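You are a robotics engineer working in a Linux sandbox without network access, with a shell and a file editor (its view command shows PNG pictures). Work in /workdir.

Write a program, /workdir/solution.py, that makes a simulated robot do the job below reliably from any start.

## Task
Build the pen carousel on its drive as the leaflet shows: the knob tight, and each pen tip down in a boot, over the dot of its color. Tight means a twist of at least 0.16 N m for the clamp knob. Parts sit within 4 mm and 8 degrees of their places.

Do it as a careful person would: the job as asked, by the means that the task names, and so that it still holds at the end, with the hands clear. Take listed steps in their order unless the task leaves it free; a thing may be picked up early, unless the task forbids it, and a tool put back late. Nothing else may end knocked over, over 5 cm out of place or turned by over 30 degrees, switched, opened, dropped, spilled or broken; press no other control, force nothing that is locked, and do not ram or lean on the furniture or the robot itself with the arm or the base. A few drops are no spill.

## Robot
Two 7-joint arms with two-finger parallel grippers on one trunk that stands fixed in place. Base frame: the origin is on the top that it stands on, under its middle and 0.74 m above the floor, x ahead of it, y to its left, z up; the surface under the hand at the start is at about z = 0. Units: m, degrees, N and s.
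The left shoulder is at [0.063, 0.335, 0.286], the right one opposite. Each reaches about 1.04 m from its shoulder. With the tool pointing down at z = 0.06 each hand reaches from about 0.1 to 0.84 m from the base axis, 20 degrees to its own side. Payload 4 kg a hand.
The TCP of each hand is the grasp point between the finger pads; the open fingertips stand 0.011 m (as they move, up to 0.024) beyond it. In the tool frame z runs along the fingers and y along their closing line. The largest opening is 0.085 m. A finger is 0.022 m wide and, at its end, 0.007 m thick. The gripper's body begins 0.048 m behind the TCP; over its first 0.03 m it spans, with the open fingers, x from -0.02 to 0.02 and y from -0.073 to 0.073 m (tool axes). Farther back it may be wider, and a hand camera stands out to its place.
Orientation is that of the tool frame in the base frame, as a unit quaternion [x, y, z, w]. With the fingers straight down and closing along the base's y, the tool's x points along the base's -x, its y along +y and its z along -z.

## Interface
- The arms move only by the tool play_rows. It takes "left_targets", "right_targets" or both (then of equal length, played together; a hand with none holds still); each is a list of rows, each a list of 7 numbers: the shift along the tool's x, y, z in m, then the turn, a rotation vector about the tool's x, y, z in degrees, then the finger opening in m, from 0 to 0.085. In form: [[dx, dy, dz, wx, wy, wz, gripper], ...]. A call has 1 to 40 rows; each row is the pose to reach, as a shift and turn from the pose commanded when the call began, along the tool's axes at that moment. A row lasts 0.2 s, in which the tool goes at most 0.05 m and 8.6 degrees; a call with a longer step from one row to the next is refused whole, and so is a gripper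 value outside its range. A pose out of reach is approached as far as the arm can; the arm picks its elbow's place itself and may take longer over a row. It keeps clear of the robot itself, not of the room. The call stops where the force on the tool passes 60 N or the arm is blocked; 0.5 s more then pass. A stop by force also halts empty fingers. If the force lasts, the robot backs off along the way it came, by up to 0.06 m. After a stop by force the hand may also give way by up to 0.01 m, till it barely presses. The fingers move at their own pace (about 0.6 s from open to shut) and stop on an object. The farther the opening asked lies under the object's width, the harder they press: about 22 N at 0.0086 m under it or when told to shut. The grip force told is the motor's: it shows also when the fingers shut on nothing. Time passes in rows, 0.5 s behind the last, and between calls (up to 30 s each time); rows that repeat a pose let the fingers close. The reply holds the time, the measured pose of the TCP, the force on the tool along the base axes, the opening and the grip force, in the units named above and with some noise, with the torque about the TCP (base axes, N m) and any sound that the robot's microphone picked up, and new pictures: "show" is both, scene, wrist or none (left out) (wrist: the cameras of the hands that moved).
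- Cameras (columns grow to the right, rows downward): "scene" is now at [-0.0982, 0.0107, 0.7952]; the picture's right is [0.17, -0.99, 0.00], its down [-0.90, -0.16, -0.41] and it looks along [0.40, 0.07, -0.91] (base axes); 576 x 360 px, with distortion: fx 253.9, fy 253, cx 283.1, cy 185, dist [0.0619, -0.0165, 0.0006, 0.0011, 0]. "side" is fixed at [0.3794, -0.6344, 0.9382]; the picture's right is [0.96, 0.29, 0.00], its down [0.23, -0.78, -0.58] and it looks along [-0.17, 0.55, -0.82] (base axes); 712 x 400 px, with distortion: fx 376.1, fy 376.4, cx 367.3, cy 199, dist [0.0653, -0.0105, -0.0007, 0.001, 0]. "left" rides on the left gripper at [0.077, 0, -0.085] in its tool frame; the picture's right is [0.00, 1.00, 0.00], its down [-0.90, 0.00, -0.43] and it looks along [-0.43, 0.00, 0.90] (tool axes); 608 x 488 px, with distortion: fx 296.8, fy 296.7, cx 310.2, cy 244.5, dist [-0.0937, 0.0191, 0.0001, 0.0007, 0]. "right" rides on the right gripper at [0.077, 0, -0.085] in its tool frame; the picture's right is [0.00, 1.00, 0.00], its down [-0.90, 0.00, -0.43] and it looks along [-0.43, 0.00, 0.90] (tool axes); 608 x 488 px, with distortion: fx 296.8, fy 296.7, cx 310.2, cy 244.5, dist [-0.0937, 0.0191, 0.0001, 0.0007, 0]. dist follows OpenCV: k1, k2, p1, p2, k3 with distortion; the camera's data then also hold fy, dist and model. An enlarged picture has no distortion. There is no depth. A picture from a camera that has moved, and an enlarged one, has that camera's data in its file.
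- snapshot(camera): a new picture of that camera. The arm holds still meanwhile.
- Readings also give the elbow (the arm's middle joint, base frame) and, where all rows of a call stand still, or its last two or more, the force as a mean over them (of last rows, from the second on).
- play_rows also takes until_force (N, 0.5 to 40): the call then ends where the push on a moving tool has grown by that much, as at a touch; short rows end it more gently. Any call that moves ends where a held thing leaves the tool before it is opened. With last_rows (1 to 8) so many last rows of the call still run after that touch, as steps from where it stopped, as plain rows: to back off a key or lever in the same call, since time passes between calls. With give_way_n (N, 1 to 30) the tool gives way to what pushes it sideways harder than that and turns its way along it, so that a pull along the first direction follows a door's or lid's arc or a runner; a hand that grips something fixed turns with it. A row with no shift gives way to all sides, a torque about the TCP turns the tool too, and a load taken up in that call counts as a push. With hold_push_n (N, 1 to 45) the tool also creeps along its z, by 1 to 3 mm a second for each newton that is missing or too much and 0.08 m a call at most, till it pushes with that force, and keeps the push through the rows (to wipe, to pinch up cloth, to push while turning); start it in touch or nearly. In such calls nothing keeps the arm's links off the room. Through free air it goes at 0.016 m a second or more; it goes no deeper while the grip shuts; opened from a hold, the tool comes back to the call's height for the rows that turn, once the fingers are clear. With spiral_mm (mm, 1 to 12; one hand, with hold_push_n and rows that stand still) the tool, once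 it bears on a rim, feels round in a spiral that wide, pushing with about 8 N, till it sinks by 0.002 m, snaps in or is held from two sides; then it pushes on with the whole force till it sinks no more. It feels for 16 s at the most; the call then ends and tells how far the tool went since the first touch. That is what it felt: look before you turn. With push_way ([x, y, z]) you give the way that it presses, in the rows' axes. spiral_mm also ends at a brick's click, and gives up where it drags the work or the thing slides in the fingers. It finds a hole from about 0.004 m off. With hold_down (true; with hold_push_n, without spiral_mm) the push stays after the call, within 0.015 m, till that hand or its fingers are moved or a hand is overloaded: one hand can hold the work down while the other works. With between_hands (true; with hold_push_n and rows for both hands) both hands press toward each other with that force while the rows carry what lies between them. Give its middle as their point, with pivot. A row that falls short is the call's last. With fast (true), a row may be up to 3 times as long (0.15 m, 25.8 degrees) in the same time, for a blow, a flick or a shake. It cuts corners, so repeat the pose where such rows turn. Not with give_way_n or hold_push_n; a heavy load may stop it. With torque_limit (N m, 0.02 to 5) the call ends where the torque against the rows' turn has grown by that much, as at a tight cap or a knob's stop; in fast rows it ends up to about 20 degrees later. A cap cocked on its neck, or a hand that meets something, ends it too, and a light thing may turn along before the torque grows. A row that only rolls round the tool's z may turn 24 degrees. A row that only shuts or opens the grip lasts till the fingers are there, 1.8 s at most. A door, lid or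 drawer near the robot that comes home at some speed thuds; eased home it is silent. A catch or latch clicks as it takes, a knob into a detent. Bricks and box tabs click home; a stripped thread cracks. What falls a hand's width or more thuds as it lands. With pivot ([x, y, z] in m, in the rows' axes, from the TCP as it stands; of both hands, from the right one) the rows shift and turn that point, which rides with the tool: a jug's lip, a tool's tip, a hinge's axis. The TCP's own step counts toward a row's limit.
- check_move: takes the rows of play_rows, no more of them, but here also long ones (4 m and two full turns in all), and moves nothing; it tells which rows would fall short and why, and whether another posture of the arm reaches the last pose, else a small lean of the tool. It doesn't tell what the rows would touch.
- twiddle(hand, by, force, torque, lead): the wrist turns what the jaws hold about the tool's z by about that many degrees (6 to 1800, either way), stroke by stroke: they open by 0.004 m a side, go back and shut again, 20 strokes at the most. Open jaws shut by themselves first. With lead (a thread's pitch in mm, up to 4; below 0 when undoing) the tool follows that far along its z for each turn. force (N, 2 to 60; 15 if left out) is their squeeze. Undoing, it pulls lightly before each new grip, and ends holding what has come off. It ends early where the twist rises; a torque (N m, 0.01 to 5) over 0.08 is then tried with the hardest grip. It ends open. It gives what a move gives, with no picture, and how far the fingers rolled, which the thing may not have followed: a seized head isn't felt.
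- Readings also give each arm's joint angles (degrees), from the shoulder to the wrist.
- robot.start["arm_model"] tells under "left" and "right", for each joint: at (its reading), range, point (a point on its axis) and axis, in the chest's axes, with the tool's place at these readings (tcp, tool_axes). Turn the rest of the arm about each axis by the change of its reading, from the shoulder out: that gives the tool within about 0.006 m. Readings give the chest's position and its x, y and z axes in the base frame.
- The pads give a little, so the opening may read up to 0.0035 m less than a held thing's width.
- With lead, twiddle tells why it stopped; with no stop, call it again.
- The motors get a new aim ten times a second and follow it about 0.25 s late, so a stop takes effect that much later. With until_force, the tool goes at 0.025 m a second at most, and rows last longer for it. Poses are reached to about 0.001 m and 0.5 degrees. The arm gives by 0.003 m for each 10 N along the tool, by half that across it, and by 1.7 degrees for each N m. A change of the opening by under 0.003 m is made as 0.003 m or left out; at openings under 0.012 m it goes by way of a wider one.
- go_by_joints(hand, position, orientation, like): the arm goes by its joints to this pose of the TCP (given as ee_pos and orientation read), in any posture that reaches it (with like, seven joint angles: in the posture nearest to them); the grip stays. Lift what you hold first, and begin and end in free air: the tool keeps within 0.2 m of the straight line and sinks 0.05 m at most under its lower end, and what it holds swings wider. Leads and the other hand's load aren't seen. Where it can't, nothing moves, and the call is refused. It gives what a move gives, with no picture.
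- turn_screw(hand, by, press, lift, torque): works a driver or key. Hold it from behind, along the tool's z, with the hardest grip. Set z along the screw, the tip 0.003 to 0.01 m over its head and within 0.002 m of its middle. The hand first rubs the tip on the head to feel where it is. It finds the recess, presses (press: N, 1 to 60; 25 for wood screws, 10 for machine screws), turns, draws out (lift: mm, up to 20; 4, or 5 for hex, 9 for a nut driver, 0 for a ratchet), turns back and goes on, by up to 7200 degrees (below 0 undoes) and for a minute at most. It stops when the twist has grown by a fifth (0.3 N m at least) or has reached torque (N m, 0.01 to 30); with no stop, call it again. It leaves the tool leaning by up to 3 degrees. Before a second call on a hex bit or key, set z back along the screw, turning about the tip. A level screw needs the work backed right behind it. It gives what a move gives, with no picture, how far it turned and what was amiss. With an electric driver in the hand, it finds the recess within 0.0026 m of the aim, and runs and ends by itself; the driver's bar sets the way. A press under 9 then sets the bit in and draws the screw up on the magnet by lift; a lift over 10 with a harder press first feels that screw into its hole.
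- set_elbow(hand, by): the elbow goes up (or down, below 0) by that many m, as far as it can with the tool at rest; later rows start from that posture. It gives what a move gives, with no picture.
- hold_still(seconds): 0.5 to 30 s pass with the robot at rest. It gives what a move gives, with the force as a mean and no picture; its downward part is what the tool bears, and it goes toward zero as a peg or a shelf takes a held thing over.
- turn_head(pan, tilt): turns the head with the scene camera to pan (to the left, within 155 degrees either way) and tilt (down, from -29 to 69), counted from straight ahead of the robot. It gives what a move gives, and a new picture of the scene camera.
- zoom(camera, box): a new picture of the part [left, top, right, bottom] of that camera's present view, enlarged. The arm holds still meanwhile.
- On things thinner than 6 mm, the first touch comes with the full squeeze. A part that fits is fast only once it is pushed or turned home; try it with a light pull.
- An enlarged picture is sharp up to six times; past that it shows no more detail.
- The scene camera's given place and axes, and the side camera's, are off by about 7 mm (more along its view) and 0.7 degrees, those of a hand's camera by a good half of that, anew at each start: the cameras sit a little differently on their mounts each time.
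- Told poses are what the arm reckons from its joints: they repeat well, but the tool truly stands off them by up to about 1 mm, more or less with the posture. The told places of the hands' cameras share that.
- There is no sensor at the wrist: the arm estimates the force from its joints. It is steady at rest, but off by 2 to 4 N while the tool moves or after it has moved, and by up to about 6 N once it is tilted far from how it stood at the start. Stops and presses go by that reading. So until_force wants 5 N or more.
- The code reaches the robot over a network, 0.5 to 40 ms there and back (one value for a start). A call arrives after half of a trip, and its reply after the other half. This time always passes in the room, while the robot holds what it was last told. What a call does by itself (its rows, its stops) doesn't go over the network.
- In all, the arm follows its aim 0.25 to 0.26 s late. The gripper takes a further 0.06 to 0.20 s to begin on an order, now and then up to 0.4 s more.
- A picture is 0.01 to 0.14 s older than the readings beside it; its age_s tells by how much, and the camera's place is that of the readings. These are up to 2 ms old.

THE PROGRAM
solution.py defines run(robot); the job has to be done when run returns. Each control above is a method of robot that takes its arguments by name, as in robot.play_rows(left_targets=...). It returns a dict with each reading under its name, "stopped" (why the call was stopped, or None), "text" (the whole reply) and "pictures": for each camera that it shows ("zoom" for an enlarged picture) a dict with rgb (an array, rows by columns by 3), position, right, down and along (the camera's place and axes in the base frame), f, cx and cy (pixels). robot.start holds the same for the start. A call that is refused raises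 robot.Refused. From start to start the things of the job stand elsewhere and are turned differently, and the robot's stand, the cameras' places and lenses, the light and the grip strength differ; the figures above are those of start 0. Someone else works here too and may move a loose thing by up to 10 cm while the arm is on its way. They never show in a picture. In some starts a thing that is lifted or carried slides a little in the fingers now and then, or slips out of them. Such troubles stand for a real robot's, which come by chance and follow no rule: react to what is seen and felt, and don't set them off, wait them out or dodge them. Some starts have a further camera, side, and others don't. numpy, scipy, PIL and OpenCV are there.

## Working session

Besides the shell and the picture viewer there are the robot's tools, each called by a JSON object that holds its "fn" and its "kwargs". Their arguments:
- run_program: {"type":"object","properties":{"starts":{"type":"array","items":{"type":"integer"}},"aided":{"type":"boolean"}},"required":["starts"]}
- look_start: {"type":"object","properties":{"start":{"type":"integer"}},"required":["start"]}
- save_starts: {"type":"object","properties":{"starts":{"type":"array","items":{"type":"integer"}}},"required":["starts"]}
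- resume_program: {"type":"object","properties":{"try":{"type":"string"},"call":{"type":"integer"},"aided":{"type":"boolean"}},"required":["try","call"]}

Start 0 reads:
clock: 0.0
left_ee_pos: [0.4385, 0.4488, 0.3841]
left_orientation: [0.0, 1.0, 0.001, 0.001]
left_ft_force: [0.0, 0.0, 0.0]
left_ft_torque: [0.0, 0.0, 0.0]
left_width: 0.0853
left_finger_force: 0.0
left_joint angles: [33.1, 19.4, 73.1, 81.3, -18.5, 92.6, -141.8]
left_elbow: [0.1871, 0.2591, 0.6809]
right_ee_pos: [0.3755, 0.0112, 0.2848]
right_orientation: [-0.001, 1.0, -0.001, -0.001]
right_ft_force: [0.0, 0.0, 0.0]
right_ft_torque: [0.0, 0.0, 0.0]
right_width: 0.0853
right_finger_force: 0.1
right_joint angles: [47.0, 22.5, -0.1, 82.2, 0.1, 75.4, 132.9]
right_elbow: [0.1739, -0.2159, 0.674]
chest position: [-0.0001, 0.0002, 0.2859]
chest axes: [[1.0, 0.0, 0.0], [0.0, 1.0, 0.0], [0.0, 0.0, 1.0]]
head pan, tilt: [9.9, 66.1]
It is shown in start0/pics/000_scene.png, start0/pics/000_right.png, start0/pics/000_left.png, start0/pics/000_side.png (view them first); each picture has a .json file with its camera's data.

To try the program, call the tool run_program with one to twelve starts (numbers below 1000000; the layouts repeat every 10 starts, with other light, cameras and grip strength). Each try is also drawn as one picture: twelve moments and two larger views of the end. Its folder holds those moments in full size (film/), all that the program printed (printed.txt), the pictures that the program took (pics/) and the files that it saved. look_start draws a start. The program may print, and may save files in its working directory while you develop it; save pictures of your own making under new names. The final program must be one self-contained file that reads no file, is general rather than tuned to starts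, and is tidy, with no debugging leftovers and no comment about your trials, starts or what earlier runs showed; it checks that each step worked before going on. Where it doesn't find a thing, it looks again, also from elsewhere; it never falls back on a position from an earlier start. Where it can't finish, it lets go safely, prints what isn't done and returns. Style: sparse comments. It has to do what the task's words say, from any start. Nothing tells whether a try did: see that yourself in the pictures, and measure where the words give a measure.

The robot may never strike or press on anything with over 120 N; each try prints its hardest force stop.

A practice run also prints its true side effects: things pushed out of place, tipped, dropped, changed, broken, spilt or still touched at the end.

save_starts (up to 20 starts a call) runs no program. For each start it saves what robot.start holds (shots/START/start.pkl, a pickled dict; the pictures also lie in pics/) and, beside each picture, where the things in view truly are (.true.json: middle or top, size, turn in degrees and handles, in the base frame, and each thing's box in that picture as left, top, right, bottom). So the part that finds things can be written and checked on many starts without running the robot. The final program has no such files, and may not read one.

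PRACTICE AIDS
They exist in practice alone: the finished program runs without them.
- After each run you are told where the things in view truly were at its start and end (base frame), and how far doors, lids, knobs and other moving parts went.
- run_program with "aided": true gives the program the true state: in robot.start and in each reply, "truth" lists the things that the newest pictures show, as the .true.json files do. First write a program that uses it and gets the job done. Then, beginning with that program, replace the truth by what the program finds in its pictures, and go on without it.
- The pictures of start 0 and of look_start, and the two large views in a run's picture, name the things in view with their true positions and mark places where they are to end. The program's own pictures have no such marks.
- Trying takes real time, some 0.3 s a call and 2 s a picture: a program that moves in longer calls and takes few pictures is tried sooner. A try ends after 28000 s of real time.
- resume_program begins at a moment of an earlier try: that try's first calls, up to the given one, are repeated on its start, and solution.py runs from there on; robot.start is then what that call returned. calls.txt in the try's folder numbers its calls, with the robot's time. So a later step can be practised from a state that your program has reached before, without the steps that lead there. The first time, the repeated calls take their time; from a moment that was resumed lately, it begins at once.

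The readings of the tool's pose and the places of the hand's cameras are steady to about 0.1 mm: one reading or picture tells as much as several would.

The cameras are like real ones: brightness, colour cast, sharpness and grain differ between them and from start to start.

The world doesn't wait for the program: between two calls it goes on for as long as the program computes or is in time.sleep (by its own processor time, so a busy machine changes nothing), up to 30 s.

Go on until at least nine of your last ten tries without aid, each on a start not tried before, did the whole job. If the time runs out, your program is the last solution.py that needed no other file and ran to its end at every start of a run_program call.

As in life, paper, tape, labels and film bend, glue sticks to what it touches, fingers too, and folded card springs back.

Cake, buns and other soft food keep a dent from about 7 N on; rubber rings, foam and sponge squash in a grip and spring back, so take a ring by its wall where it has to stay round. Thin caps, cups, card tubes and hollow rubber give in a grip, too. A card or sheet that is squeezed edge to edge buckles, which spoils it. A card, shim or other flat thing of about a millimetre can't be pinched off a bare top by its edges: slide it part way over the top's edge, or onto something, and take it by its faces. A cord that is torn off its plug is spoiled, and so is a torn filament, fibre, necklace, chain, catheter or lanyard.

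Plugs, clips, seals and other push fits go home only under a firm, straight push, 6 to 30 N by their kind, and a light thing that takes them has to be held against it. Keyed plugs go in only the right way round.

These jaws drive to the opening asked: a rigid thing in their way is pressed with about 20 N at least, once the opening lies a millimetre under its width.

```bash
cd /workdir && ls -laR . | head -50 && cat start0/pics/*.json && nproc && free -g && python3 -c "import cv2, scipy, numpy, sys; print(cv2.__version__, scipy.__version__, numpy.__version__, sys.version)"
```

```text
.:
total 16
drwxr-xr-x  4 agent agent 4096 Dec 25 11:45 .
drwxr-xr-x 22 root  root  4096 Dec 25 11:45 ..
drwxr-xr-x  2 agent agent 4096 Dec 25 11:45 pics
drwxr-xr-x  3 agent agent 4096 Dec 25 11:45 start0

./pics:
total 8
drwxr-xr-x 2 agent agent 4096 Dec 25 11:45 .
drwxr-xr-x 4 agent agent 4096 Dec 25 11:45 ..

./start0:
total 12
drwxr-xr-x 3 agent agent 4096 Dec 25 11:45 .
drwxr-xr-x 4 agent agent 4096 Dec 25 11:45 ..
drwxr-xr-x 2 agent agent 4096 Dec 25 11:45 pics

./start0/pics:
total 1508
drwxr-xr-x 2 agent agent   4096 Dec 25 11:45 .
drwxr-xr-x 3 agent agent   4096 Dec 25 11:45 ..
-rw-r--r-- 1 agent agent    271 Jan  1  1970 000_left.json
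-rw-r--r-- 1 agent agent 393295 Jan  1  1970 000_left.png
-rw-r--r-- 1 agent agent    273 Jan  1  1970 000_right.json
-rw-r--r-- 1 agent agent 437578 Jan  1  1970 000_right.png
-rw-r--r-- 1 agent agent    276 Jan  1  1970 000_scene.json
-rw-r--r-- 1 agent agent 319096 Jan  1  1970 000_scene.png
-rw-r--r-- 1 agent agent    276 Jan  1  1970 000_side.json
-rw-r--r-- 1 agent agent 362937 Jan  1  1970 000_side.png
{"position": [0.3622, 0.4484, 0.4692], "right": [0.0012, 1.0, 0.0009], "down": [0.902, -0.0014, 0.4317], "along": [0.4317, 0.0003, -0.902], "f": 296.8, "cx": 310.2, "cy": 244.5, "fy": 296.7, "dist": [-0.0937, 0.0191, 0.0001, 0.0007, 0], "model": "radial", "age_s": 0.028}{"position": [0.2982, 0.0119, 0.3702], "right": [-0.0009, 1.0, -0.0034], "down": [0.903, 0.0022, 0.4295], "along": [0.4295, -0.0027, -0.903], "f": 296.8, "cx": 310.2, "cy": 244.5, "fy": 296.7, "dist": [-0.0937, 0.0191, 0.0001, 0.0007, 0], "model": "radial", "age_s": 0.022}{"position": [-0.0982, 0.0107, 0.7952], "right": [0.1722, -0.9851, 0.0], "down": [-0.9004, -0.1574, -0.4057], "along": [0.3996, 0.0699, -0.914], "f": 253.9, "cx": 283.1, "cy": 185.0, "fy": 253.0, "dist": [0.0619, -0.0165, 0.0006, 0.0011, 0], "model": "radial", "age_s": 0.044}{"position": [0.3794, -0.6344, 0.9382], "right": [0.9582, 0.2859, 0.0], "down": [0.2333, -0.7818, -0.5783], "along": [-0.1654, 0.5542, -0.8158], "f": 376.1, "cx": 367.3, "cy": 199.0, "fy": 376.4, "dist": [0.0653, -0.0105, -0.0007, 0.001, 0], "model": "radial", "age_s": 0.079}2
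               total        used        free      shared  buff/cache   available
Mem:               3           0           3           0           0           3
Swap:              0           0           0
4.12.0 1.16.1 2.3.5 3.13.15 (main, Aug  5 2026, 12:25:43) [GCC 15.3.0]
```

View /workdir/start0/pics/000_scene.png

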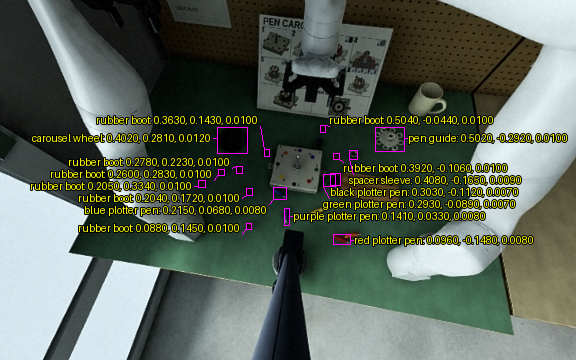

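View /workdir/start0/pics/000_right.png

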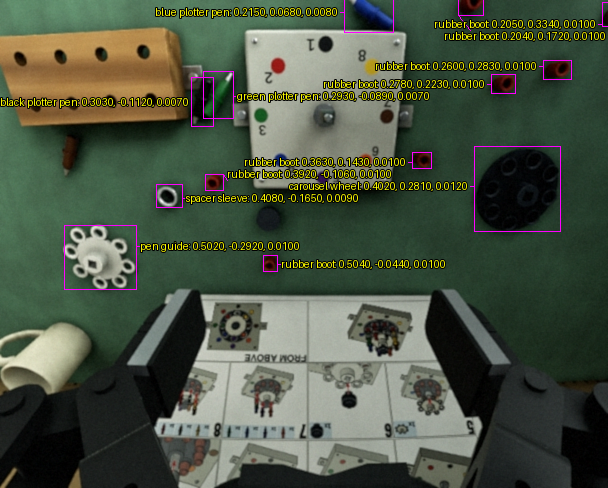

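View /workdir/start0/pics/000_left.png

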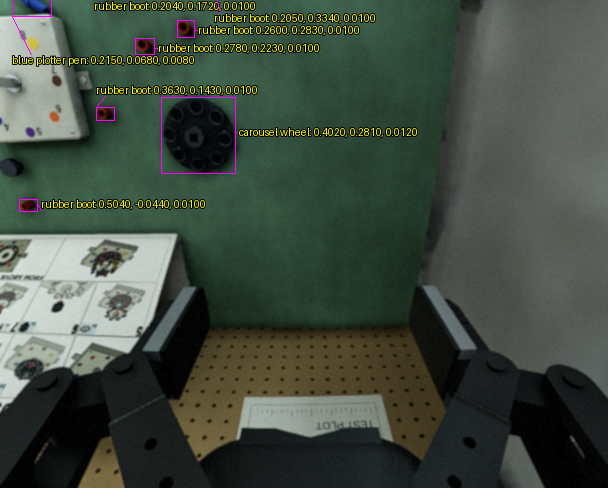

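View /workdir/start0/pics/000_side.png

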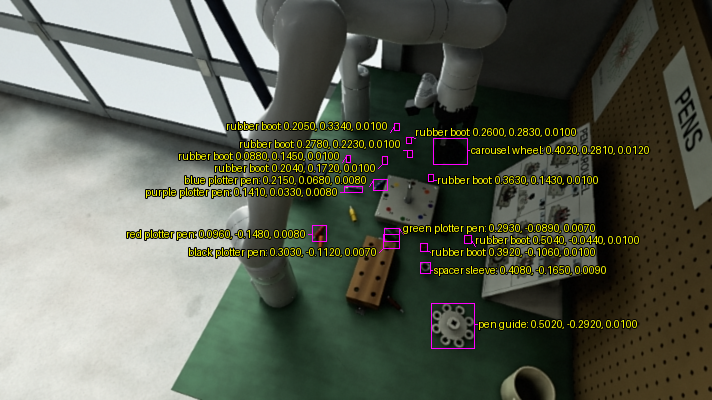

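{"fn": "save_starts", "kwargs": {"starts": [0,1,2,3,4,5,6,7,8,9,10,11,12,13,14,15,16,17,18,19]}}

```text
shots/0: start.pkl, pics/000_scene.true.json, pics/000_right.true.json, pics/000_left.true.json, pics/000_side.true.json
shots/1: start.pkl, pics/000_scene.true.json, pics/000_right.true.json, pics/000_left.true.json, pics/000_side.true.json
shots/2: start.pkl, pics/000_scene.true.json, pics/000_right.true.json, pics/000_left.true.json, pics/000_side.true.json
shots/3: start.pkl, pics/000_scene.true.json, pics/000_right.true.json, pics/000_left.true.json, pics/000_side.true.json
shots/4: start.pkl, pics/000_scene.true.json, pics/000_right.true.json, pics/000_left.true.json, pics/000_side.true.json
shots/5: start.pkl, pics/000_scene.true.json, pics/000_right.true.json, pics/000_left.true.json, pics/000_side.true.json
shots/6: start.pkl, pics/000_scene.true.json, pics/000_right.true.json, pics/000_left.true.json, pics/000_side.true.json
shots/7: start.pkl, pics/000_scene.true.json, pics/000_right.true.json, pics/000_left.true.json, pics/000_side.true.json
shots/8: start.pkl, pics/000_scene.true.json, pics/000_right.true.json, pics/000_left.true.json, pics/000_side.true.json
shots/9: start.pkl, pics/000_scene.true.json, pics/000_right.true.json, pics/000_left.true.json, pics/000_side.true.json
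shots/10: start.pkl, pics/000_scene.true.json, pics/000_right.true.json, pics/000_left.true.json, pics/000_side.true.json
shots/11: start.pkl, pics/000_scene.true.json, pics/000_right.true.json, pics/000_left.true.json, pics/000_side.true.json
shots/12: start.pkl, pics/000_scene.true.json, pics/000_right.true.json, pics/000_left.true.json, pics/000_side.true.json
shots/13: start.pkl, pics/000_scene.true.json, pics/000_right.true.json, pics/000_left.true.json, pics/000_side.true.json
shots/14: start.pkl, pics/000_scene.true.json, pics/000_right.true.json, pics/000_left.true.json, pics/000_side.true.json
shots/15: start.pkl, pics/000_scene.true.json, pics/000_right.true.json, pics/000_left.true.json, pics/000_side.true.json
shots/16: start.pkl, pics/000_scene.true.json, pics/000_right.true.json, pics/000_left.true.json, pics/000_side.true.json
shots/17: start.pkl, pics/000_scene.true.json, pics/000_right.true.json, pics/000_left.true.json, pics/000_side.true.json
shots/18: start.pkl, pics/000_scene.true.json, pics/000_right.true.json, pics/000_left.true.json, pics/000_side.true.json
shots/19: start.pkl, pics/000_scene.true.json, pics/000_right.true.json, pics/000_left.true.json, pics/000_side.true.json
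```

{"fn": "look_start", "kwargs": {"start": 1}}

```text
clock: 0.0
left_ee_pos: [0.3807, 0.2578, 0.3706]
left_orientation: [-0.001, 1.0, 0.0, -0.001]
left_ft_force: [0.0, 0.0, 0.0]
left_ft_torque: [0.0, 0.0, 0.0]
left_width: 0.0853
left_finger_force: 0.1
left_joint angles: [-33.5, 5.1, -50.0, 91.4, 3.9, 85.4, 163.2]
left_elbow: [0.083, 0.3539, 0.7048]
right_ee_pos: [0.3653, -0.0891, 0.3563]
right_orientation: [0.0, 1.0, 0.001, 0.0]
right_ft_force: [0.0, 0.0, 0.0]
right_ft_torque: [0.0, 0.0, 0.0]
right_width: 0.0853
right_finger_force: 0.1
right_joint angles: [23.1, 11.4, -18.8, 85.3, 3.6, 83.8, 138.0]
right_elbow: [0.1373, -0.3029, 0.6991]
chest position: [0.0, -0.0, 0.2858]
chest axes: [[1.0, 0.0, 0.0], [0.0, 1.0, 0.0], [0.0, 0.0, 1.0]]
head pan, tilt: [-1.2, 67.0]
pictures: runs/002_start1/pics/000_scene.png, runs/002_start1/pics/000_right.png, runs/002_start1/pics/000_left.png, runs/002_start1/pics/000_side.png
```

```bash
cd /workdir && ls shots/0 shots/0/pics && for f in shots/0/pics/*.true.json; do echo $f; cat $f; echo; done; python3 -c "
import pickle
d=pickle.load(open('shots/0/start.pkl','rb'))
for k,v in d.items():
    if k=='pictures':
        for c,p in v.items(): print(c,{a:(b if a!='rgb' else b.shape) for a,b in p.items()})
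    else: print(k,repr(v))
"
```

```text
shots/0:
pics
start.pkl

shots/0/pics:
000_left.json
000_left.png
000_left.true.json
000_right.json
000_right.png
000_right.true.json
000_scene.json
000_scene.png
000_scene.true.json
000_side.json
000_side.png
000_side.true.json
shots/0/pics/000_left.true.json
{"time_s": 0.0, "things": [{"name": "carousel wheel", "centre": [0.402, 0.281, 0.012], "size": [0.11, 0.11, 0.024], "yaw": -96.0, "tilt": 0, "foot_top_z": [0.0, 0.024], "box": [161, 97, 235, 173]}, {"name": "rubber boot", "centre": [0.392, -0.106, 0.01], "size": [0.016, 0.016, 0.019], "yaw": -179.0, "tilt": 0, "foot_top_z": [0.0, 0.019]}, {"name": "rubber boot", "centre": [0.278, 0.223, 0.01], "size": [0.016, 0.016, 0.019], "yaw": 129.0, "tilt": 0, "foot_top_z": [0.0, 0.019], "box": [135, 38, 154, 54]}, {"name": "rubber boot", "centre": [0.204, 0.172, 0.01], "size": [0.016, 0.016, 0.019], "yaw": 59.0, "tilt": 0, "foot_top_z": [0.0, 0.019], "box": [94, -10, 108, -5]}, {"name": "rubber boot", "centre": [0.088, 0.145, 0.01], "size": [0.016, 0.016, 0.019], "yaw": 167.0, "tilt": 0, "foot_top_z": [0.0, 0.019]}, {"name": "rubber boot", "centre": [0.504, -0.044, 0.01], "size": [0.016, 0.016, 0.019], "yaw": -12.0, "tilt": 0, "foot_top_z": [0.0, 0.019], "box": [19, 199, 37, 211]}, {"name": "rubber boot", "centre": [0.363, 0.143, 0.01], "size": [0.016, 0.016, 0.019], "yaw": -75.0, "tilt": 0, "foot_top_z": [0.0, 0.019], "box": [96, 107, 114, 120]}, {"name": "rubber boot", "centre": [0.26, 0.283, 0.01], "size": [0.016, 0.016, 0.019], "yaw": -19.0, "tilt": 0, "foot_top_z": [0.0, 0.019], "box": [177, 20, 194, 37]}, {"name": "rubber boot", "centre": [0.205, 0.334, 0.01], "size": [0.016, 0.016, 0.019], "yaw": 7.0, "tilt": 0, "foot_top_z": [0.0, 0.019], "box": [214, -17, 227, -11]}, {"name":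 "spacer sleeve", "centre": [0.408, -0.165, 0.009], "size": [0.025, 0.025, 0.017], "yaw": -179.0, "tilt": 0, "foot_top_z": [0.0, 0.017]}, {"name": "pen guide", "centre": [0.502, -0.292, 0.01], "size": [0.106, 0.106, 0.02], "yaw": 74.0, "tilt": 0, "foot_top_z": [0.0, 0.02]}, {"name": "black plotter pen", "centre": [0.303, -0.112, 0.007], "size": [0.017, 0.017, 0.055], "yaw": -82.0, "tilt": 82, "foot_top_z": [-0.006, 0.021]}, {"name": "red plotter pen", "centre": [0.096, -0.148, 0.008], "size": [0.017, 0.017, 0.055], "yaw": 164.0, "tilt": 90, "foot_top_z": [-0.002, 0.018]}, {"name": "green plotter pen", "centre": [0.293, -0.089, 0.007], "size": [0.017, 0.017, 0.055], "yaw": -123.0, "tilt": 82, "foot_top_z": [-0.006, 0.021]}, {"name": "blue plotter pen", "centre": [0.215, 0.068, 0.008], "size": [0.017, 0.017, 0.055], "yaw": 151.0, "tilt": 90, "foot_top_z": [0.0, 0.017], "box": [12, -7, 51, 16]}, {"name": "purple plotter pen", "centre": [0.141, 0.033, 0.008], "size": [0.017, 0.017, 0.055], "yaw": 95.0, "tilt": 90, "foot_top_z": [0.0, 0.017]}]}
shots/0/pics/000_right.true.json
{"time_s": 0.0, "things": [{"name": "carousel wheel", "centre": [0.402, 0.281, 0.012], "size": [0.11, 0.11, 0.024], "yaw": -96.0, "tilt": 0, "foot_top_z": [0.0, 0.024], "box": [474, 146, 560, 231]}, {"name": "rubber boot", "centre": [0.392, -0.106, 0.01], "size": [0.016, 0.016, 0.019], "yaw": -179.0, "tilt": 0, "foot_top_z": [0.0, 0.019], "box": [205, 174, 223, 190]}, {"name": "rubber boot", "centre": [0.278, 0.223, 0.01], "size": [0.016, 0.016, 0.019], "yaw": 129.0, "tilt": 0, "foot_top_z": [0.0, 0.019], "box": [491, 74, 515, 93]}, {"name": "rubber boot", "centre": [0.204, 0.172, 0.01], "size": [0.016, 0.016, 0.019], "yaw": 59.0, "tilt": 0, "foot_top_z": [0.0, 0.019], "box": [458, -10, 483, 15]}, {"name":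 "rubber boot", "centre": [0.088, 0.145, 0.01], "size": [0.016, 0.016, 0.019], "yaw": 167.0, "tilt": 0, "foot_top_z": [0.0, 0.019]}, {"name": "rubber boot", "centre": [0.504, -0.044, 0.01], "size": [0.016, 0.016, 0.019], "yaw": -12.0, "tilt": 0, "foot_top_z": [0.0, 0.019], "box": [263, 255, 277, 271]}, {"name": "rubber boot", "centre": [0.363, 0.143, 0.01], "size": [0.016, 0.016, 0.019], "yaw": -75.0, "tilt": 0, "foot_top_z": [0.0, 0.019], "box": [412, 152, 431, 168]}, {"name": "rubber boot", "centre": [0.26, 0.283, 0.01], "size": [0.016, 0.016, 0.019], "yaw": -19.0, "tilt": 0, "foot_top_z": [0.0, 0.019], "box": [543, 60, 571, 79]}, {"name": "rubber boot", "centre": [0.205, 0.334, 0.01], "size": [0.016, 0.016, 0.019], "yaw": 7.0, "tilt": 0, "foot_top_z": [0.0, 0.019], "box": [602, 2, 625, 26]}, {"name": "spacer sleeve", "centre": [0.408, -0.165, 0.009], "size": [0.025, 0.025, 0.017], "yaw": -179.0, "tilt": 0, "foot_top_z": [0.0, 0.017], "box": [156, 184, 182, 207]}, {"name": "pen guide", "centre": [0.502, -0.292, 0.01], "size": [0.106, 0.106, 0.02], "yaw": 74.0, "tilt": 0, "foot_top_z": [0.0, 0.02], "box": [64, 225, 136, 289]}, {"name": "black plotter pen", "centre": [0.303, -0.112, 0.007], "size": [0.017, 0.017, 0.055], "yaw": -82.0, "tilt": 82, "foot_top_z": [-0.006, 0.021], "box": [191, 77, 213, 126]}, {"name": "red plotter pen", "centre": [0.096, -0.148, 0.008], "size": [0.017, 0.017, 0.055], "yaw": 164.0, "tilt": 90, "foot_top_z": [-0.002, 0.018]}, {"name": "green plotter pen", "centre": [0.293, -0.089, 0.007], "size": [0.017, 0.017, 0.055], "yaw": -123.0, "tilt": 82, "foot_top_z": [-0.006, 0.021], "box": [203, 71, 233, 118]}, {"name": "blue plotter pen", "centre": [0.215, 0.068, 0.008], "size": [0.017, 0.017, 0.055], "yaw": 151.0, "tilt": 90, "foot_top_z": [0.0, 0.017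], "box": [344, -5, 393, 32]}, {"name": "purple plotter pen", "centre": [0.141, 0.033, 0.008], "size": [0.017, 0.017, 0.055], "yaw": 95.0, "tilt": 90, "foot_top_z": [0.0, 0.017]}]}
shots/0/pics/000_scene.true.json
{"time_s": 0.0, "things": [{"name": "carousel wheel", "centre": [0.402, 0.281, 0.012], "size": [0.11, 0.11, 0.024], "yaw": -96.0, "tilt": 0, "foot_top_z": [0.0, 0.024], "box": [217, 127, 247, 153]}, {"name": "rubber boot", "centre": [0.392, -0.106, 0.01], "size": [0.016, 0.016, 0.019], "yaw": -179.0, "tilt": 0, "foot_top_z": [0.0, 0.019], "box": [333, 153, 339, 159]}, {"name": "rubber boot", "centre": [0.278, 0.223, 0.01], "size": [0.016, 0.016, 0.019], "yaw": 129.0, "tilt": 0, "foot_top_z": [0.0, 0.019], "box": [236, 166, 242, 173]}, {"name": "rubber boot", "centre": [0.204, 0.172, 0.01], "size": [0.016, 0.016, 0.019], "yaw": 59.0, "tilt": 0, "foot_top_z": [0.0, 0.019], "box": [246, 188, 252, 195]}, {"name": "rubber boot", "centre": [0.088, 0.145, 0.01], "size": [0.016, 0.016, 0.019], "yaw": 167.0, "tilt": 0, "foot_top_z": [0.0, 0.019], "box": [246, 223, 251, 229]}, {"name": "rubber boot", "centre": [0.504, -0.044, 0.01], "size": [0.016, 0.016, 0.019], "yaw": -12.0, "tilt": 0, "foot_top_z": [0.0, 0.019], "box": [320, 125, 325, 132]}, {"name": "rubber boot", "centre": [0.363, 0.143, 0.01], "size": [0.016, 0.016, 0.019], "yaw": -75.0, "tilt": 0, "foot_top_z": [0.0, 0.019], "box": [264, 149, 269, 156]}, {"name": "rubber boot", "centre": [0.26, 0.283, 0.01], "size": [0.016, 0.016, 0.019], "yaw": -19.0, "tilt": 0, "foot_top_z": [0.0, 0.019], "box": [218, 169, 224, 175]}, {"name": "rubber boot", "centre": [0.205, 0.334, 0.01], "size": [0.016, 0.016, 0.019], "yaw": 7.0, "tilt": 0, "foot_top_z": [0.0, 0.019], "box": [198, 180, 205, 187]}, {"name": "spacer sleeve", "centre":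 [0.408, -0.165, 0.009], "size": [0.025, 0.025, 0.017], "yaw": -179.0, "tilt": 0, "foot_top_z": [0.0, 0.017], "box": [349, 150, 357, 159]}, {"name": "pen guide", "centre": [0.502, -0.292, 0.01], "size": [0.106, 0.106, 0.02], "yaw": 74.0, "tilt": 0, "foot_top_z": [0.0, 0.02], "box": [375, 127, 404, 151]}, {"name": "black plotter pen", "centre": [0.303, -0.112, 0.007], "size": [0.017, 0.017, 0.055], "yaw": -82.0, "tilt": 82, "foot_top_z": [-0.006, 0.021], "box": [330, 173, 340, 185]}, {"name": "red plotter pen", "centre": [0.096, -0.148, 0.008], "size": [0.017, 0.017, 0.055], "yaw": 164.0, "tilt": 90, "foot_top_z": [-0.002, 0.018], "box": [333, 234, 350, 244]}, {"name": "green plotter pen", "centre": [0.293, -0.089, 0.007], "size": [0.017, 0.017, 0.055], "yaw": -123.0, "tilt": 82, "foot_top_z": [-0.006, 0.021], "box": [323, 174, 335, 186]}, {"name": "blue plotter pen", "centre": [0.215, 0.068, 0.008], "size": [0.017, 0.017, 0.055], "yaw": 151.0, "tilt": 90, "foot_top_z": [0.0, 0.017], "box": [273, 187, 286, 199]}, {"name": "purple plotter pen", "centre": [0.141, 0.033, 0.008], "size": [0.017, 0.017, 0.055], "yaw": 95.0, "tilt": 90, "foot_top_z": [0.0, 0.017], "box": [284, 208, 289, 225]}]}
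shots/0/pics/000_side.true.json
{"time_s": 0.0, "things": [{"name": "carousel wheel", "centre": [0.402, 0.281, 0.012], "size": [0.11, 0.11, 0.024], "yaw": -96.0, "tilt": 0, "foot_top_z": [0.0, 0.024], "box": [433, 138, 467, 164]}, {"name": "rubber boot", "centre": [0.392, -0.106, 0.01], "size": [0.016, 0.016, 0.019], "yaw": -179.0, "tilt": 0, "foot_top_z": [0.0, 0.019], "box": [420, 243, 427, 251]}, {"name": "rubber boot", "centre": [0.278, 0.223, 0.01], "size": [0.016, 0.016, 0.019], "yaw": 129.0, "tilt": 0, "foot_top_z": [0.0, 0.019], "box": [407, 150, 412, 157]}, {"name": "rubber boot", "centre": [0.204, 0.172, 0.01], "size": [0.016, 0.016, 0.019], "yaw": 59.0, "tilt": 0, "foot_top_z": [0.0, 0.019], "box": [382, 156, 387, 164]}, {"name": "rubber boot", "centre": [0.088, 0.145, 0.01], "size": [0.016, 0.016, 0.019], "yaw": 167.0, "tilt": 0, "foot_top_z": [0.0, 0.019], "box": [346, 155, 350, 162]}, {"name": "rubber boot", "centre": [0.504, -0.044, 0.01], "size": [0.016, 0.016, 0.019], "yaw": -12.0, "tilt": 0, "foot_top_z": [0.0, 0.019], "box": [464, 235, 471, 243]}, {"name": "rubber boot", "centre": [0.363, 0.143, 0.01], "size": [0.016, 0.016, 0.019], "yaw": -75.0, "tilt": 0, "foot_top_z": [0.0, 0.019], "box": [428, 174, 433, 181]}, {"name": "rubber boot", "centre": [0.26, 0.283, 0.01], "size": [0.016, 0.016, 0.019], "yaw": -19.0, "tilt": 0, "foot_top_z": [0.0, 0.019], "box": [406, 137, 411, 143]}, {"name": "rubber boot", "centre": [0.205, 0.334, 0.01], "size": [0.016, 0.016, 0.019], "yaw": 7.0, "tilt": 0, "foot_top_z": [0.0, 0.019], "box": [394, 123, 399, 130]}, {"name": "spacer sleeve", "centre": [0.408, -0.165, 0.009], "size": [0.025, 0.025, 0.017], "yaw": -179.0, "tilt": 0, "foot_top_z": [0.0, 0.017], "box": [420, 262, 430, 273]}, {"name": "pen guide", "centre": [0.502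, -0.292, 0.01], "size": [0.106, 0.106, 0.02], "yaw": 74.0, "tilt": 0, "foot_top_z": [0.0, 0.02], "box": [431, 303, 474, 348]}, {"name": "black plotter pen", "centre": [0.303, -0.112, 0.007], "size": [0.017, 0.017, 0.055], "yaw": -82.0, "tilt": 82, "foot_top_z": [-0.006, 0.021], "box": [383, 234, 399, 248]}, {"name": "red plotter pen", "centre": [0.096, -0.148, 0.008], "size": [0.017, 0.017, 0.055], "yaw": 164.0, "tilt": 90, "foot_top_z": [-0.002, 0.018], "box": [312, 225, 326, 241]}, {"name": "green plotter pen", "centre": [0.293, -0.089, 0.007], "size": [0.017, 0.017, 0.055], "yaw": -123.0, "tilt": 82, "foot_top_z": [-0.006, 0.021], "box": [384, 228, 399, 241]}, {"name": "blue plotter pen", "centre": [0.215, 0.068, 0.008], "size": [0.017, 0.017, 0.055], "yaw": 151.0, "tilt": 90, "foot_top_z": [0.0, 0.017], "box": [373, 179, 387, 190]}, {"name": "purple plotter pen", "centre": [0.141, 0.033, 0.008], "size": [0.017, 0.017, 0.055], "yaw": 95.0, "tilt": 90, "foot_top_z": [0.0, 0.017], "box": [344, 186, 362, 192]}]}
stopped None
text 'clock: 0.0\nleft_ee_pos: [0.4385, 0.4488, 0.3841]\nleft_orientation: [0.0, 1.0, 0.001, 0.001]\nleft_ft_force: [0.0, 0.0, 0.0]\nleft_ft_torque: [0.0, 0.0, 0.0]\nleft_width: 0.0853\nleft_finger_force: 0.0\nleft_joint angles: [33.1, 19.4, 73.1, 81.3, -18.5, 92.6, -141.8]\nleft_elbow: [0.1871, 0.2591, 0.6809]\nright_ee_pos: [0.3755, 0.0112, 0.2848]\nright_orientation: [-0.001, 1.0, -0.001, -0.001]\nright_ft_force: [0.0, 0.0, 0.0]\nright_ft_torque: [0.0, 0.0, 0.0]\nright_width: 0.0853\nright_finger_force: 0.1\nright_joint angles: [47.0, 22.5, -0.1, 82.2, 0.1, 75.4, 132.9]\nright_elbow: [0.1739, -0.2159, 0.674]\nchest position: [-0.0001, 0.0002, 0.2859]\nchest axes: [[1.0, 0.0, 0.0], [0.0, 1.0, 0.0], [0.0, 0.0, 1.0]]\nhead pan, tilt: [9.9, 66.1]'
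clock 0.0
left_ee_pos [0.4385, 0.4488, 0.3841]
left_orientation [0.0, 1.0, 0.001, 0.001]
left_ft_force [0.0, 0.0, 0.0]
left_ft_torque [0.0, 0.0, 0.0]
left_width 0.0853
left_finger_force 0.0
left_joint angles [33.1, 19.4, 73.1, 81.3, -18.5, 92.6, -141.8]
left_elbow [0.1871, 0.2591, 0.6809]
right_ee_pos [0.3755, 0.0112, 0.2848]
right_orientation [-0.001, 1.0, -0.001, -0.001]
right_ft_force [0.0, 0.0, 0.0]
right_ft_torque [0.0, 0.0, 0.0]
right_width 0.0853
right_finger_force 0.1
right_joint angles [47.0, 22.5, -0.1, 82.2, 0.1, 75.4, 132.9]
right_elbow [0.1739, -0.2159, 0.674]
chest position [-0.0001, 0.0002, 0.2859]
chest axes [[1.0, 0.0, 0.0], [0.0, 1.0, 0.0], [0.0, 0.0, 1.0]]
head pan, tilt [9.9, 66.1]
scene {'position': array([-0.0982,  0.0107,  0.7952]), 'right': array([ 0.1722, -0.9851,  0.    ]), 'down': array([-0.9004, -0.1574, -0.4057]), 'along': array([ 0.3996,  0.0699, -0.914 ]), 'f': 253.9, 'cx': 283.1, 'cy': 185.0, 'fy': 253.0, 'dist': array([ 0.0619, -0.0165,  0.0006,  0.0011,  0.    ]), 'model': 'radial', 'age_s': 0.044, 'rgb': (360, 576, 3)}
right {'position': array([0.2982, 0.0119, 0.3702]), 'right': array([-9.0e-04,  1.0e+00, -3.4e-03]), 'down': array([0.903 , 0.0022, 0.4295]), 'along': array([ 0.4295, -0.0027, -0.903 ]), 'f': 296.8, 'cx': 310.2, 'cy': 244.5, 'fy': 296.7, 'dist': array([-0.0937,  0.0191,  0.0001,  0.0007,  0.    ]), 'model': 'radial', 'age_s': 0.022, 'rgb': (488, 608, 3)}
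left {'position': array([0.3622, 0.4484, 0.4692]), 'right': array([1.2e-03, 1.0e+00, 9.0e-04]), 'down': array([ 0.902 , -0.0014,  0.4317]), 'along': array([ 4.317e-01,  3.000e-04, -9.020e-01]), 'f': 296.8, 'cx': 310.2, 'cy': 244.5, 'fy': 296.7, 'dist': array([-0.0937,  0.0191,  0.0001,  0.0007,  0.    ]), 'model': 'radial', 'age_s': 0.028, 'rgb': (488, 608, 3)}
side {'position': array([ 0.3794, -0.6344,  0.9382]), 'right': array([0.9582, 0.2859, 0.    ]), 'down': array([ 0.2333, -0.7818, -0.5783]), 'along': array([-0.1654,  0.5542, -0.8158]), 'f': 376.1, 'cx': 367.3, 'cy': 199.0, 'fy': 376.4, 'dist': array([ 0.0653, -0.0105, -0.0007,  0.001 ,  0.    ]), 'model': 'radial', 'age_s': 0.079, 'rgb': (400, 712, 3)}
arm_model {'left': {'at': [33.1, 19.35, 73.13, 81.27, -18.48, 92.61, -141.82], 'range': [[-175.0, 175.0], [-126.0, 126.0], [-175.0, 175.0], [2.0, 145.0], [-175.0, 175.0], [-117.0, 117.0], [-175.0, 175.0]], 'point': [[0.06, 0.33, -0.1283], [0.0629, 0.3345, 0.0], [0.1248, 0.3018, 0.1985], [0.187, 0.259, 0.395], [0.3545, 0.3829, 0.403], [0.4379, 0.4482, 0.4081], [0.4383, 0.4484, 0.2407]], 'axis': [[0.0, 0.0, -1.0], [0.5461, 0.8377, 0.0], [0.2776, -0.181, 0.9435], [-0.5979, 0.7362, 0.3171], [0.7854, 0.6171, 0.0482], [-0.6178, 0.7863, 0.0005], [0.0018, 0.002, -1.0]], 'slides': [False, False, False, False, False, False, False], 'tcp': [0.4385, 0.4487, 0.0986], 'tool_axes': [[-1.0, 0.0004, -0.0018], [0.0004, 1.0, 0.002], [0.0018, 0.002, -1.0]]}, 'right': {'at': [47.02, 22.54, -0.12, 82.23, 0.09, 75.36, 132.93], 'range': [[-175.0, 175.0], [-126.0, 126.0], [-175.0, 175.0], [2.0, 145.0], [-175.0, 175.0], [-117.0, 117.0], [-175.0, 175.0]], 'point': [[0.06, -0.33, -0.1283], [0.0639, -0.3337, 0.0], [0.1236, -0.279, 0.1944], [0.1739, -0.2157, 0.3887], [0.3063, -0.0636, 0.3355], [0.3758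, 0.0116, 0.3085], [0.3755, 0.0114, 0.1411]], 'axis': [[0.0, 0.0, 1.0], [-0.7316, 0.6818, 0.0], [-0.2613, -0.2804, -0.9236], [-0.733, 0.6803, 0.0008], [-0.6577, -0.7089, 0.2549], [-0.7332, 0.68, -0.0008], [0.001, 0.0022, 1.0]], 'slides': [False, False, False, False, False, False, False], 'tcp': [0.3754, 0.011, -0.001], 'tool_axes': [[-1.0, -0.0016, 0.001], [-0.0016, 1.0, -0.0022], [-0.001, -0.0022, -1.0]]}}
```

View /workdir/shots/0/pics/000_scene.png

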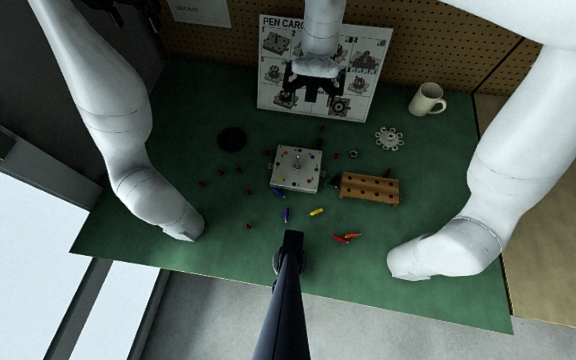

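```bash
cd /workdir && mkdir -p v && cat > mont.py <<'E'
import cv2, numpy as np, sys
def mont(files,out,cols=2,scale=1.0,crop=None):
    ims=[]
    for f in files:
        im=cv2.imread(f) if isinstance(f,str) else f
        if crop: im=im[crop[1]:crop[3],crop[0]:crop[2]]
        ims.append(cv2.resize(im,None,fx=scale,fy=scale,interpolation=cv2.INTER_CUBIC))
    h=max(i.shape[0] for i in ims); w=max(i.shape[1] for i in ims)
    rows=(len(ims)+cols-1)//cols
    o=np.zeros((rows*h,cols*w,3),np.uint8)
    for k,i in enumerate(ims):
        o[(k//cols)*h:(k//cols)*h+i.shape[0],(k%cols)*w:(k%cols)*w+i.shape[1]]=i
    cv2.imwrite(out,o)
if __name__=='__main__':
    mont(sys.argv[4:],sys.argv[1],int(sys.argv[2]),float(sys.argv[3]))
E
python3 -c "
from mont import mont
mont([f'shots/{i}/pics/000_scene.png' for i in range(1,5)],'v/a.png',2,2,(100,20,500,300))
mont([f'shots/{i}/pics/000_scene.png' for i in range(5,10)],'v/b.png',2,2,(100,20,500,300))
"
python3 - <<'E'
import json,pickle
for s in range(20):
    d=pickle.load(open(f'/workdir/shots/{s}/start.pkl','rb'))
    print(s,d['left_ee_pos'],d['right_ee_pos'],d['head pan, tilt'],d['chest position'],d['pictures']['scene']['position'],d['pictures']['right']['f'],d['pictures']['right']['rgb'].shape,d['pictures']['scene']['rgb'].shape, list(d['pictures']))
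E
```

```text
0 [0.4385, 0.4488, 0.3841] [0.3755, 0.0112, 0.2848] [9.9, 66.1] [-0.0001, 0.0002, 0.2859] [-0.0982  0.0107  0.7952] 296.8 (488, 608, 3) (360, 576, 3) ['scene', 'right', 'left', 'side']
1 [0.3807, 0.2578, 0.3706] [0.3653, -0.0891, 0.3563] [-1.2, 67.0] [0.0, -0.0, 0.2858] [-0.0987 -0.0014  0.7942] 296.8 (488, 608, 3) (360, 576, 3) ['scene', 'right', 'left', 'side']
2 [0.3628, 0.0978, 0.3741] [0.3717, -0.2719, 0.3461] [-4.4, 64.6] [0.0, 0.0, 0.2858] [-0.0955 -0.005   0.7969] 296.8 (488, 608, 3) (360, 576, 3) ['scene', 'right', 'left', 'side']
3 [0.418, 0.1914, 0.284] [0.3574, -0.1181, 0.3899] [-16.3, 65.0] [0.0, -0.0, 0.2857] [-0.0984 -0.0181  0.7964] 296.8 (488, 608, 3) (360, 576, 3) ['scene', 'right', 'left', 'side']
4 [0.3561, 0.1209, 0.3725] [0.4247, -0.1766, 0.3065] [-7.2, 61.7] [0.0, -0.0001, 0.2859] [-0.092  -0.0085  0.8003] 296.8 (488, 608, 3) (360, 576, 3) ['scene', 'right', 'left', 'side']
5 [0.5235, 0.3154, 0.2994] [0.4454, -0.1151, 0.2936] [-13.6, 60.4] [-0.0001, -0.0003, 0.2857] [-0.0917 -0.0165  0.8018] 296.8 (488, 608, 3) (360, 576, 3) ['scene', 'right', 'left', 'side']
6 [0.4452, 0.1149, 0.2891] [0.4731, -0.2678, 0.3179] [-11.6, 61.5] [-0.0001, 0.0, 0.2859] [-0.0926 -0.0138  0.8005] 296.8 (488, 608, 3) (360, 576, 3) ['scene', 'right', 'left', 'side']
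7 [0.3547, 0.1259, 0.3735] [0.4759, -0.263, 0.3084] [-8.1, 67.5] [-0.0001, 0.0, 0.2858] [-0.1    -0.0085  0.7936] 296.8 (488, 608, 3) (360, 576, 3) ['scene', 'right', 'left', 'side']
8 [0.4074, 0.2133, 0.3121] [0.4842, -0.2461, 0.3] [-11.0, 63.6] [0.0001, 0.0001, 0.2858] [-0.0936 -0.0129  0.7949] 296.8 (488, 608, 3) (360, 576, 3) ['scene', 'right', 'left', 'side']
9 [0.3235, 0.1914, 0.3775] [0.4522, -0.0829, 0.3197] [-4.2, 63.4] [-0.0, 0.0, 0.2857] [-0.0938 -0.0048  0.7983] 296.8 (488, 608, 3) (360, 576, 3) ['scene', 'right', 'left', 'side']
10 [0.4382, 0.4341, 0.3693] [0.3759, 0.0059, 0.3626] [2.9, 64.2] [-0.0002, -0.0001, 0.2857] [-0.0949  0.0033  0.7972] 296.8 (488, 608, 3) (360, 576, 3) ['scene', 'right', 'left', 'side']
11 [0.4326, 0.329, 0.3352] [0.3671, -0.0814, 0.326] [-0.9, 62.9] [0.0001, -0.0001, 0.2858] [-0.093  -0.0011  0.7987] 296.8 (488, 608, 3) (360, 576, 3) ['scene', 'right', 'left', 'side']
12 [0.4499, 0.0964, 0.3167] [0.3673, -0.2771, 0.3608] [-11.8, 65.4] [-0.0, 0.0001, 0.2859] [-0.0977 -0.013   0.7959] 296.8 (488, 608, 3) (360, 576, 3) ['scene', 'right', 'left', 'side']
13 [0.3342, 0.1732, 0.3713] [0.4354, -0.1481, 0.304] [-10.9, 65.7] [0.0001, -0.0001, 0.2857] [-0.0979 -0.0119  0.7956] 296.8 (488, 608, 3) (360, 576, 3) ['scene', 'right', 'left', 'side']
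14 [0.4965, 0.221, 0.2819] [0.4901, -0.233, 0.3185] [4.3, 68.8] [-0.0, -0.0001, 0.2857] [-0.1012  0.0045  0.7923] 296.8 (488, 608, 3) (360, 576, 3) ['scene', 'right', 'left', 'side']
15 [0.3816, 0.2567, 0.3495] [0.4483, -0.1019, 0.3129] [4.1, 63.6] [0.0001, -0.0, 0.2858] [-0.0942  0.0047  0.798 ] 296.8 (488, 608, 3) (360, 576, 3) ['scene', 'right', 'left', 'side']
16 [0.4423, 0.1239, 0.2969] [0.4445, -0.3126, 0.3145] [-25.0, 68.8] [0.0001, 0.0, 0.2857] [-0.1066 -0.0248  0.7924] 296.8 (488, 608, 3) (360, 576, 3) ['scene', 'right', 'left', 'side']
17 [0.3595, 0.1115, 0.3593] [0.3717, -0.2703, 0.3488] [-6.7, 64.5] [0.0, 0.0001, 0.2859] [-0.0957 -0.0075  0.7969] 296.8 (488, 608, 3) (360, 576, 3) ['scene', 'right', 'left', 'side']
18 [0.4238, 0.1784, 0.3636] [0.4147, -0.1994, 0.3621] [-16.3, 68.6] [0.0001, -0.0, 0.2857] [-0.1033 -0.0165  0.7925] 296.8 (488, 608, 3) (360, 576, 3) ['scene', 'right', 'left', 'side']
19 [0.4986, 0.3697, 0.3014] [0.4402, -0.1339, 0.3485] [-5.2, 63.4] [-0.0002, 0.0002, 0.2858] [-0.0939 -0.006   0.7983] 296.8 (488, 608, 3) (360, 576, 3) ['scene', 'right', 'left', 'side']
```

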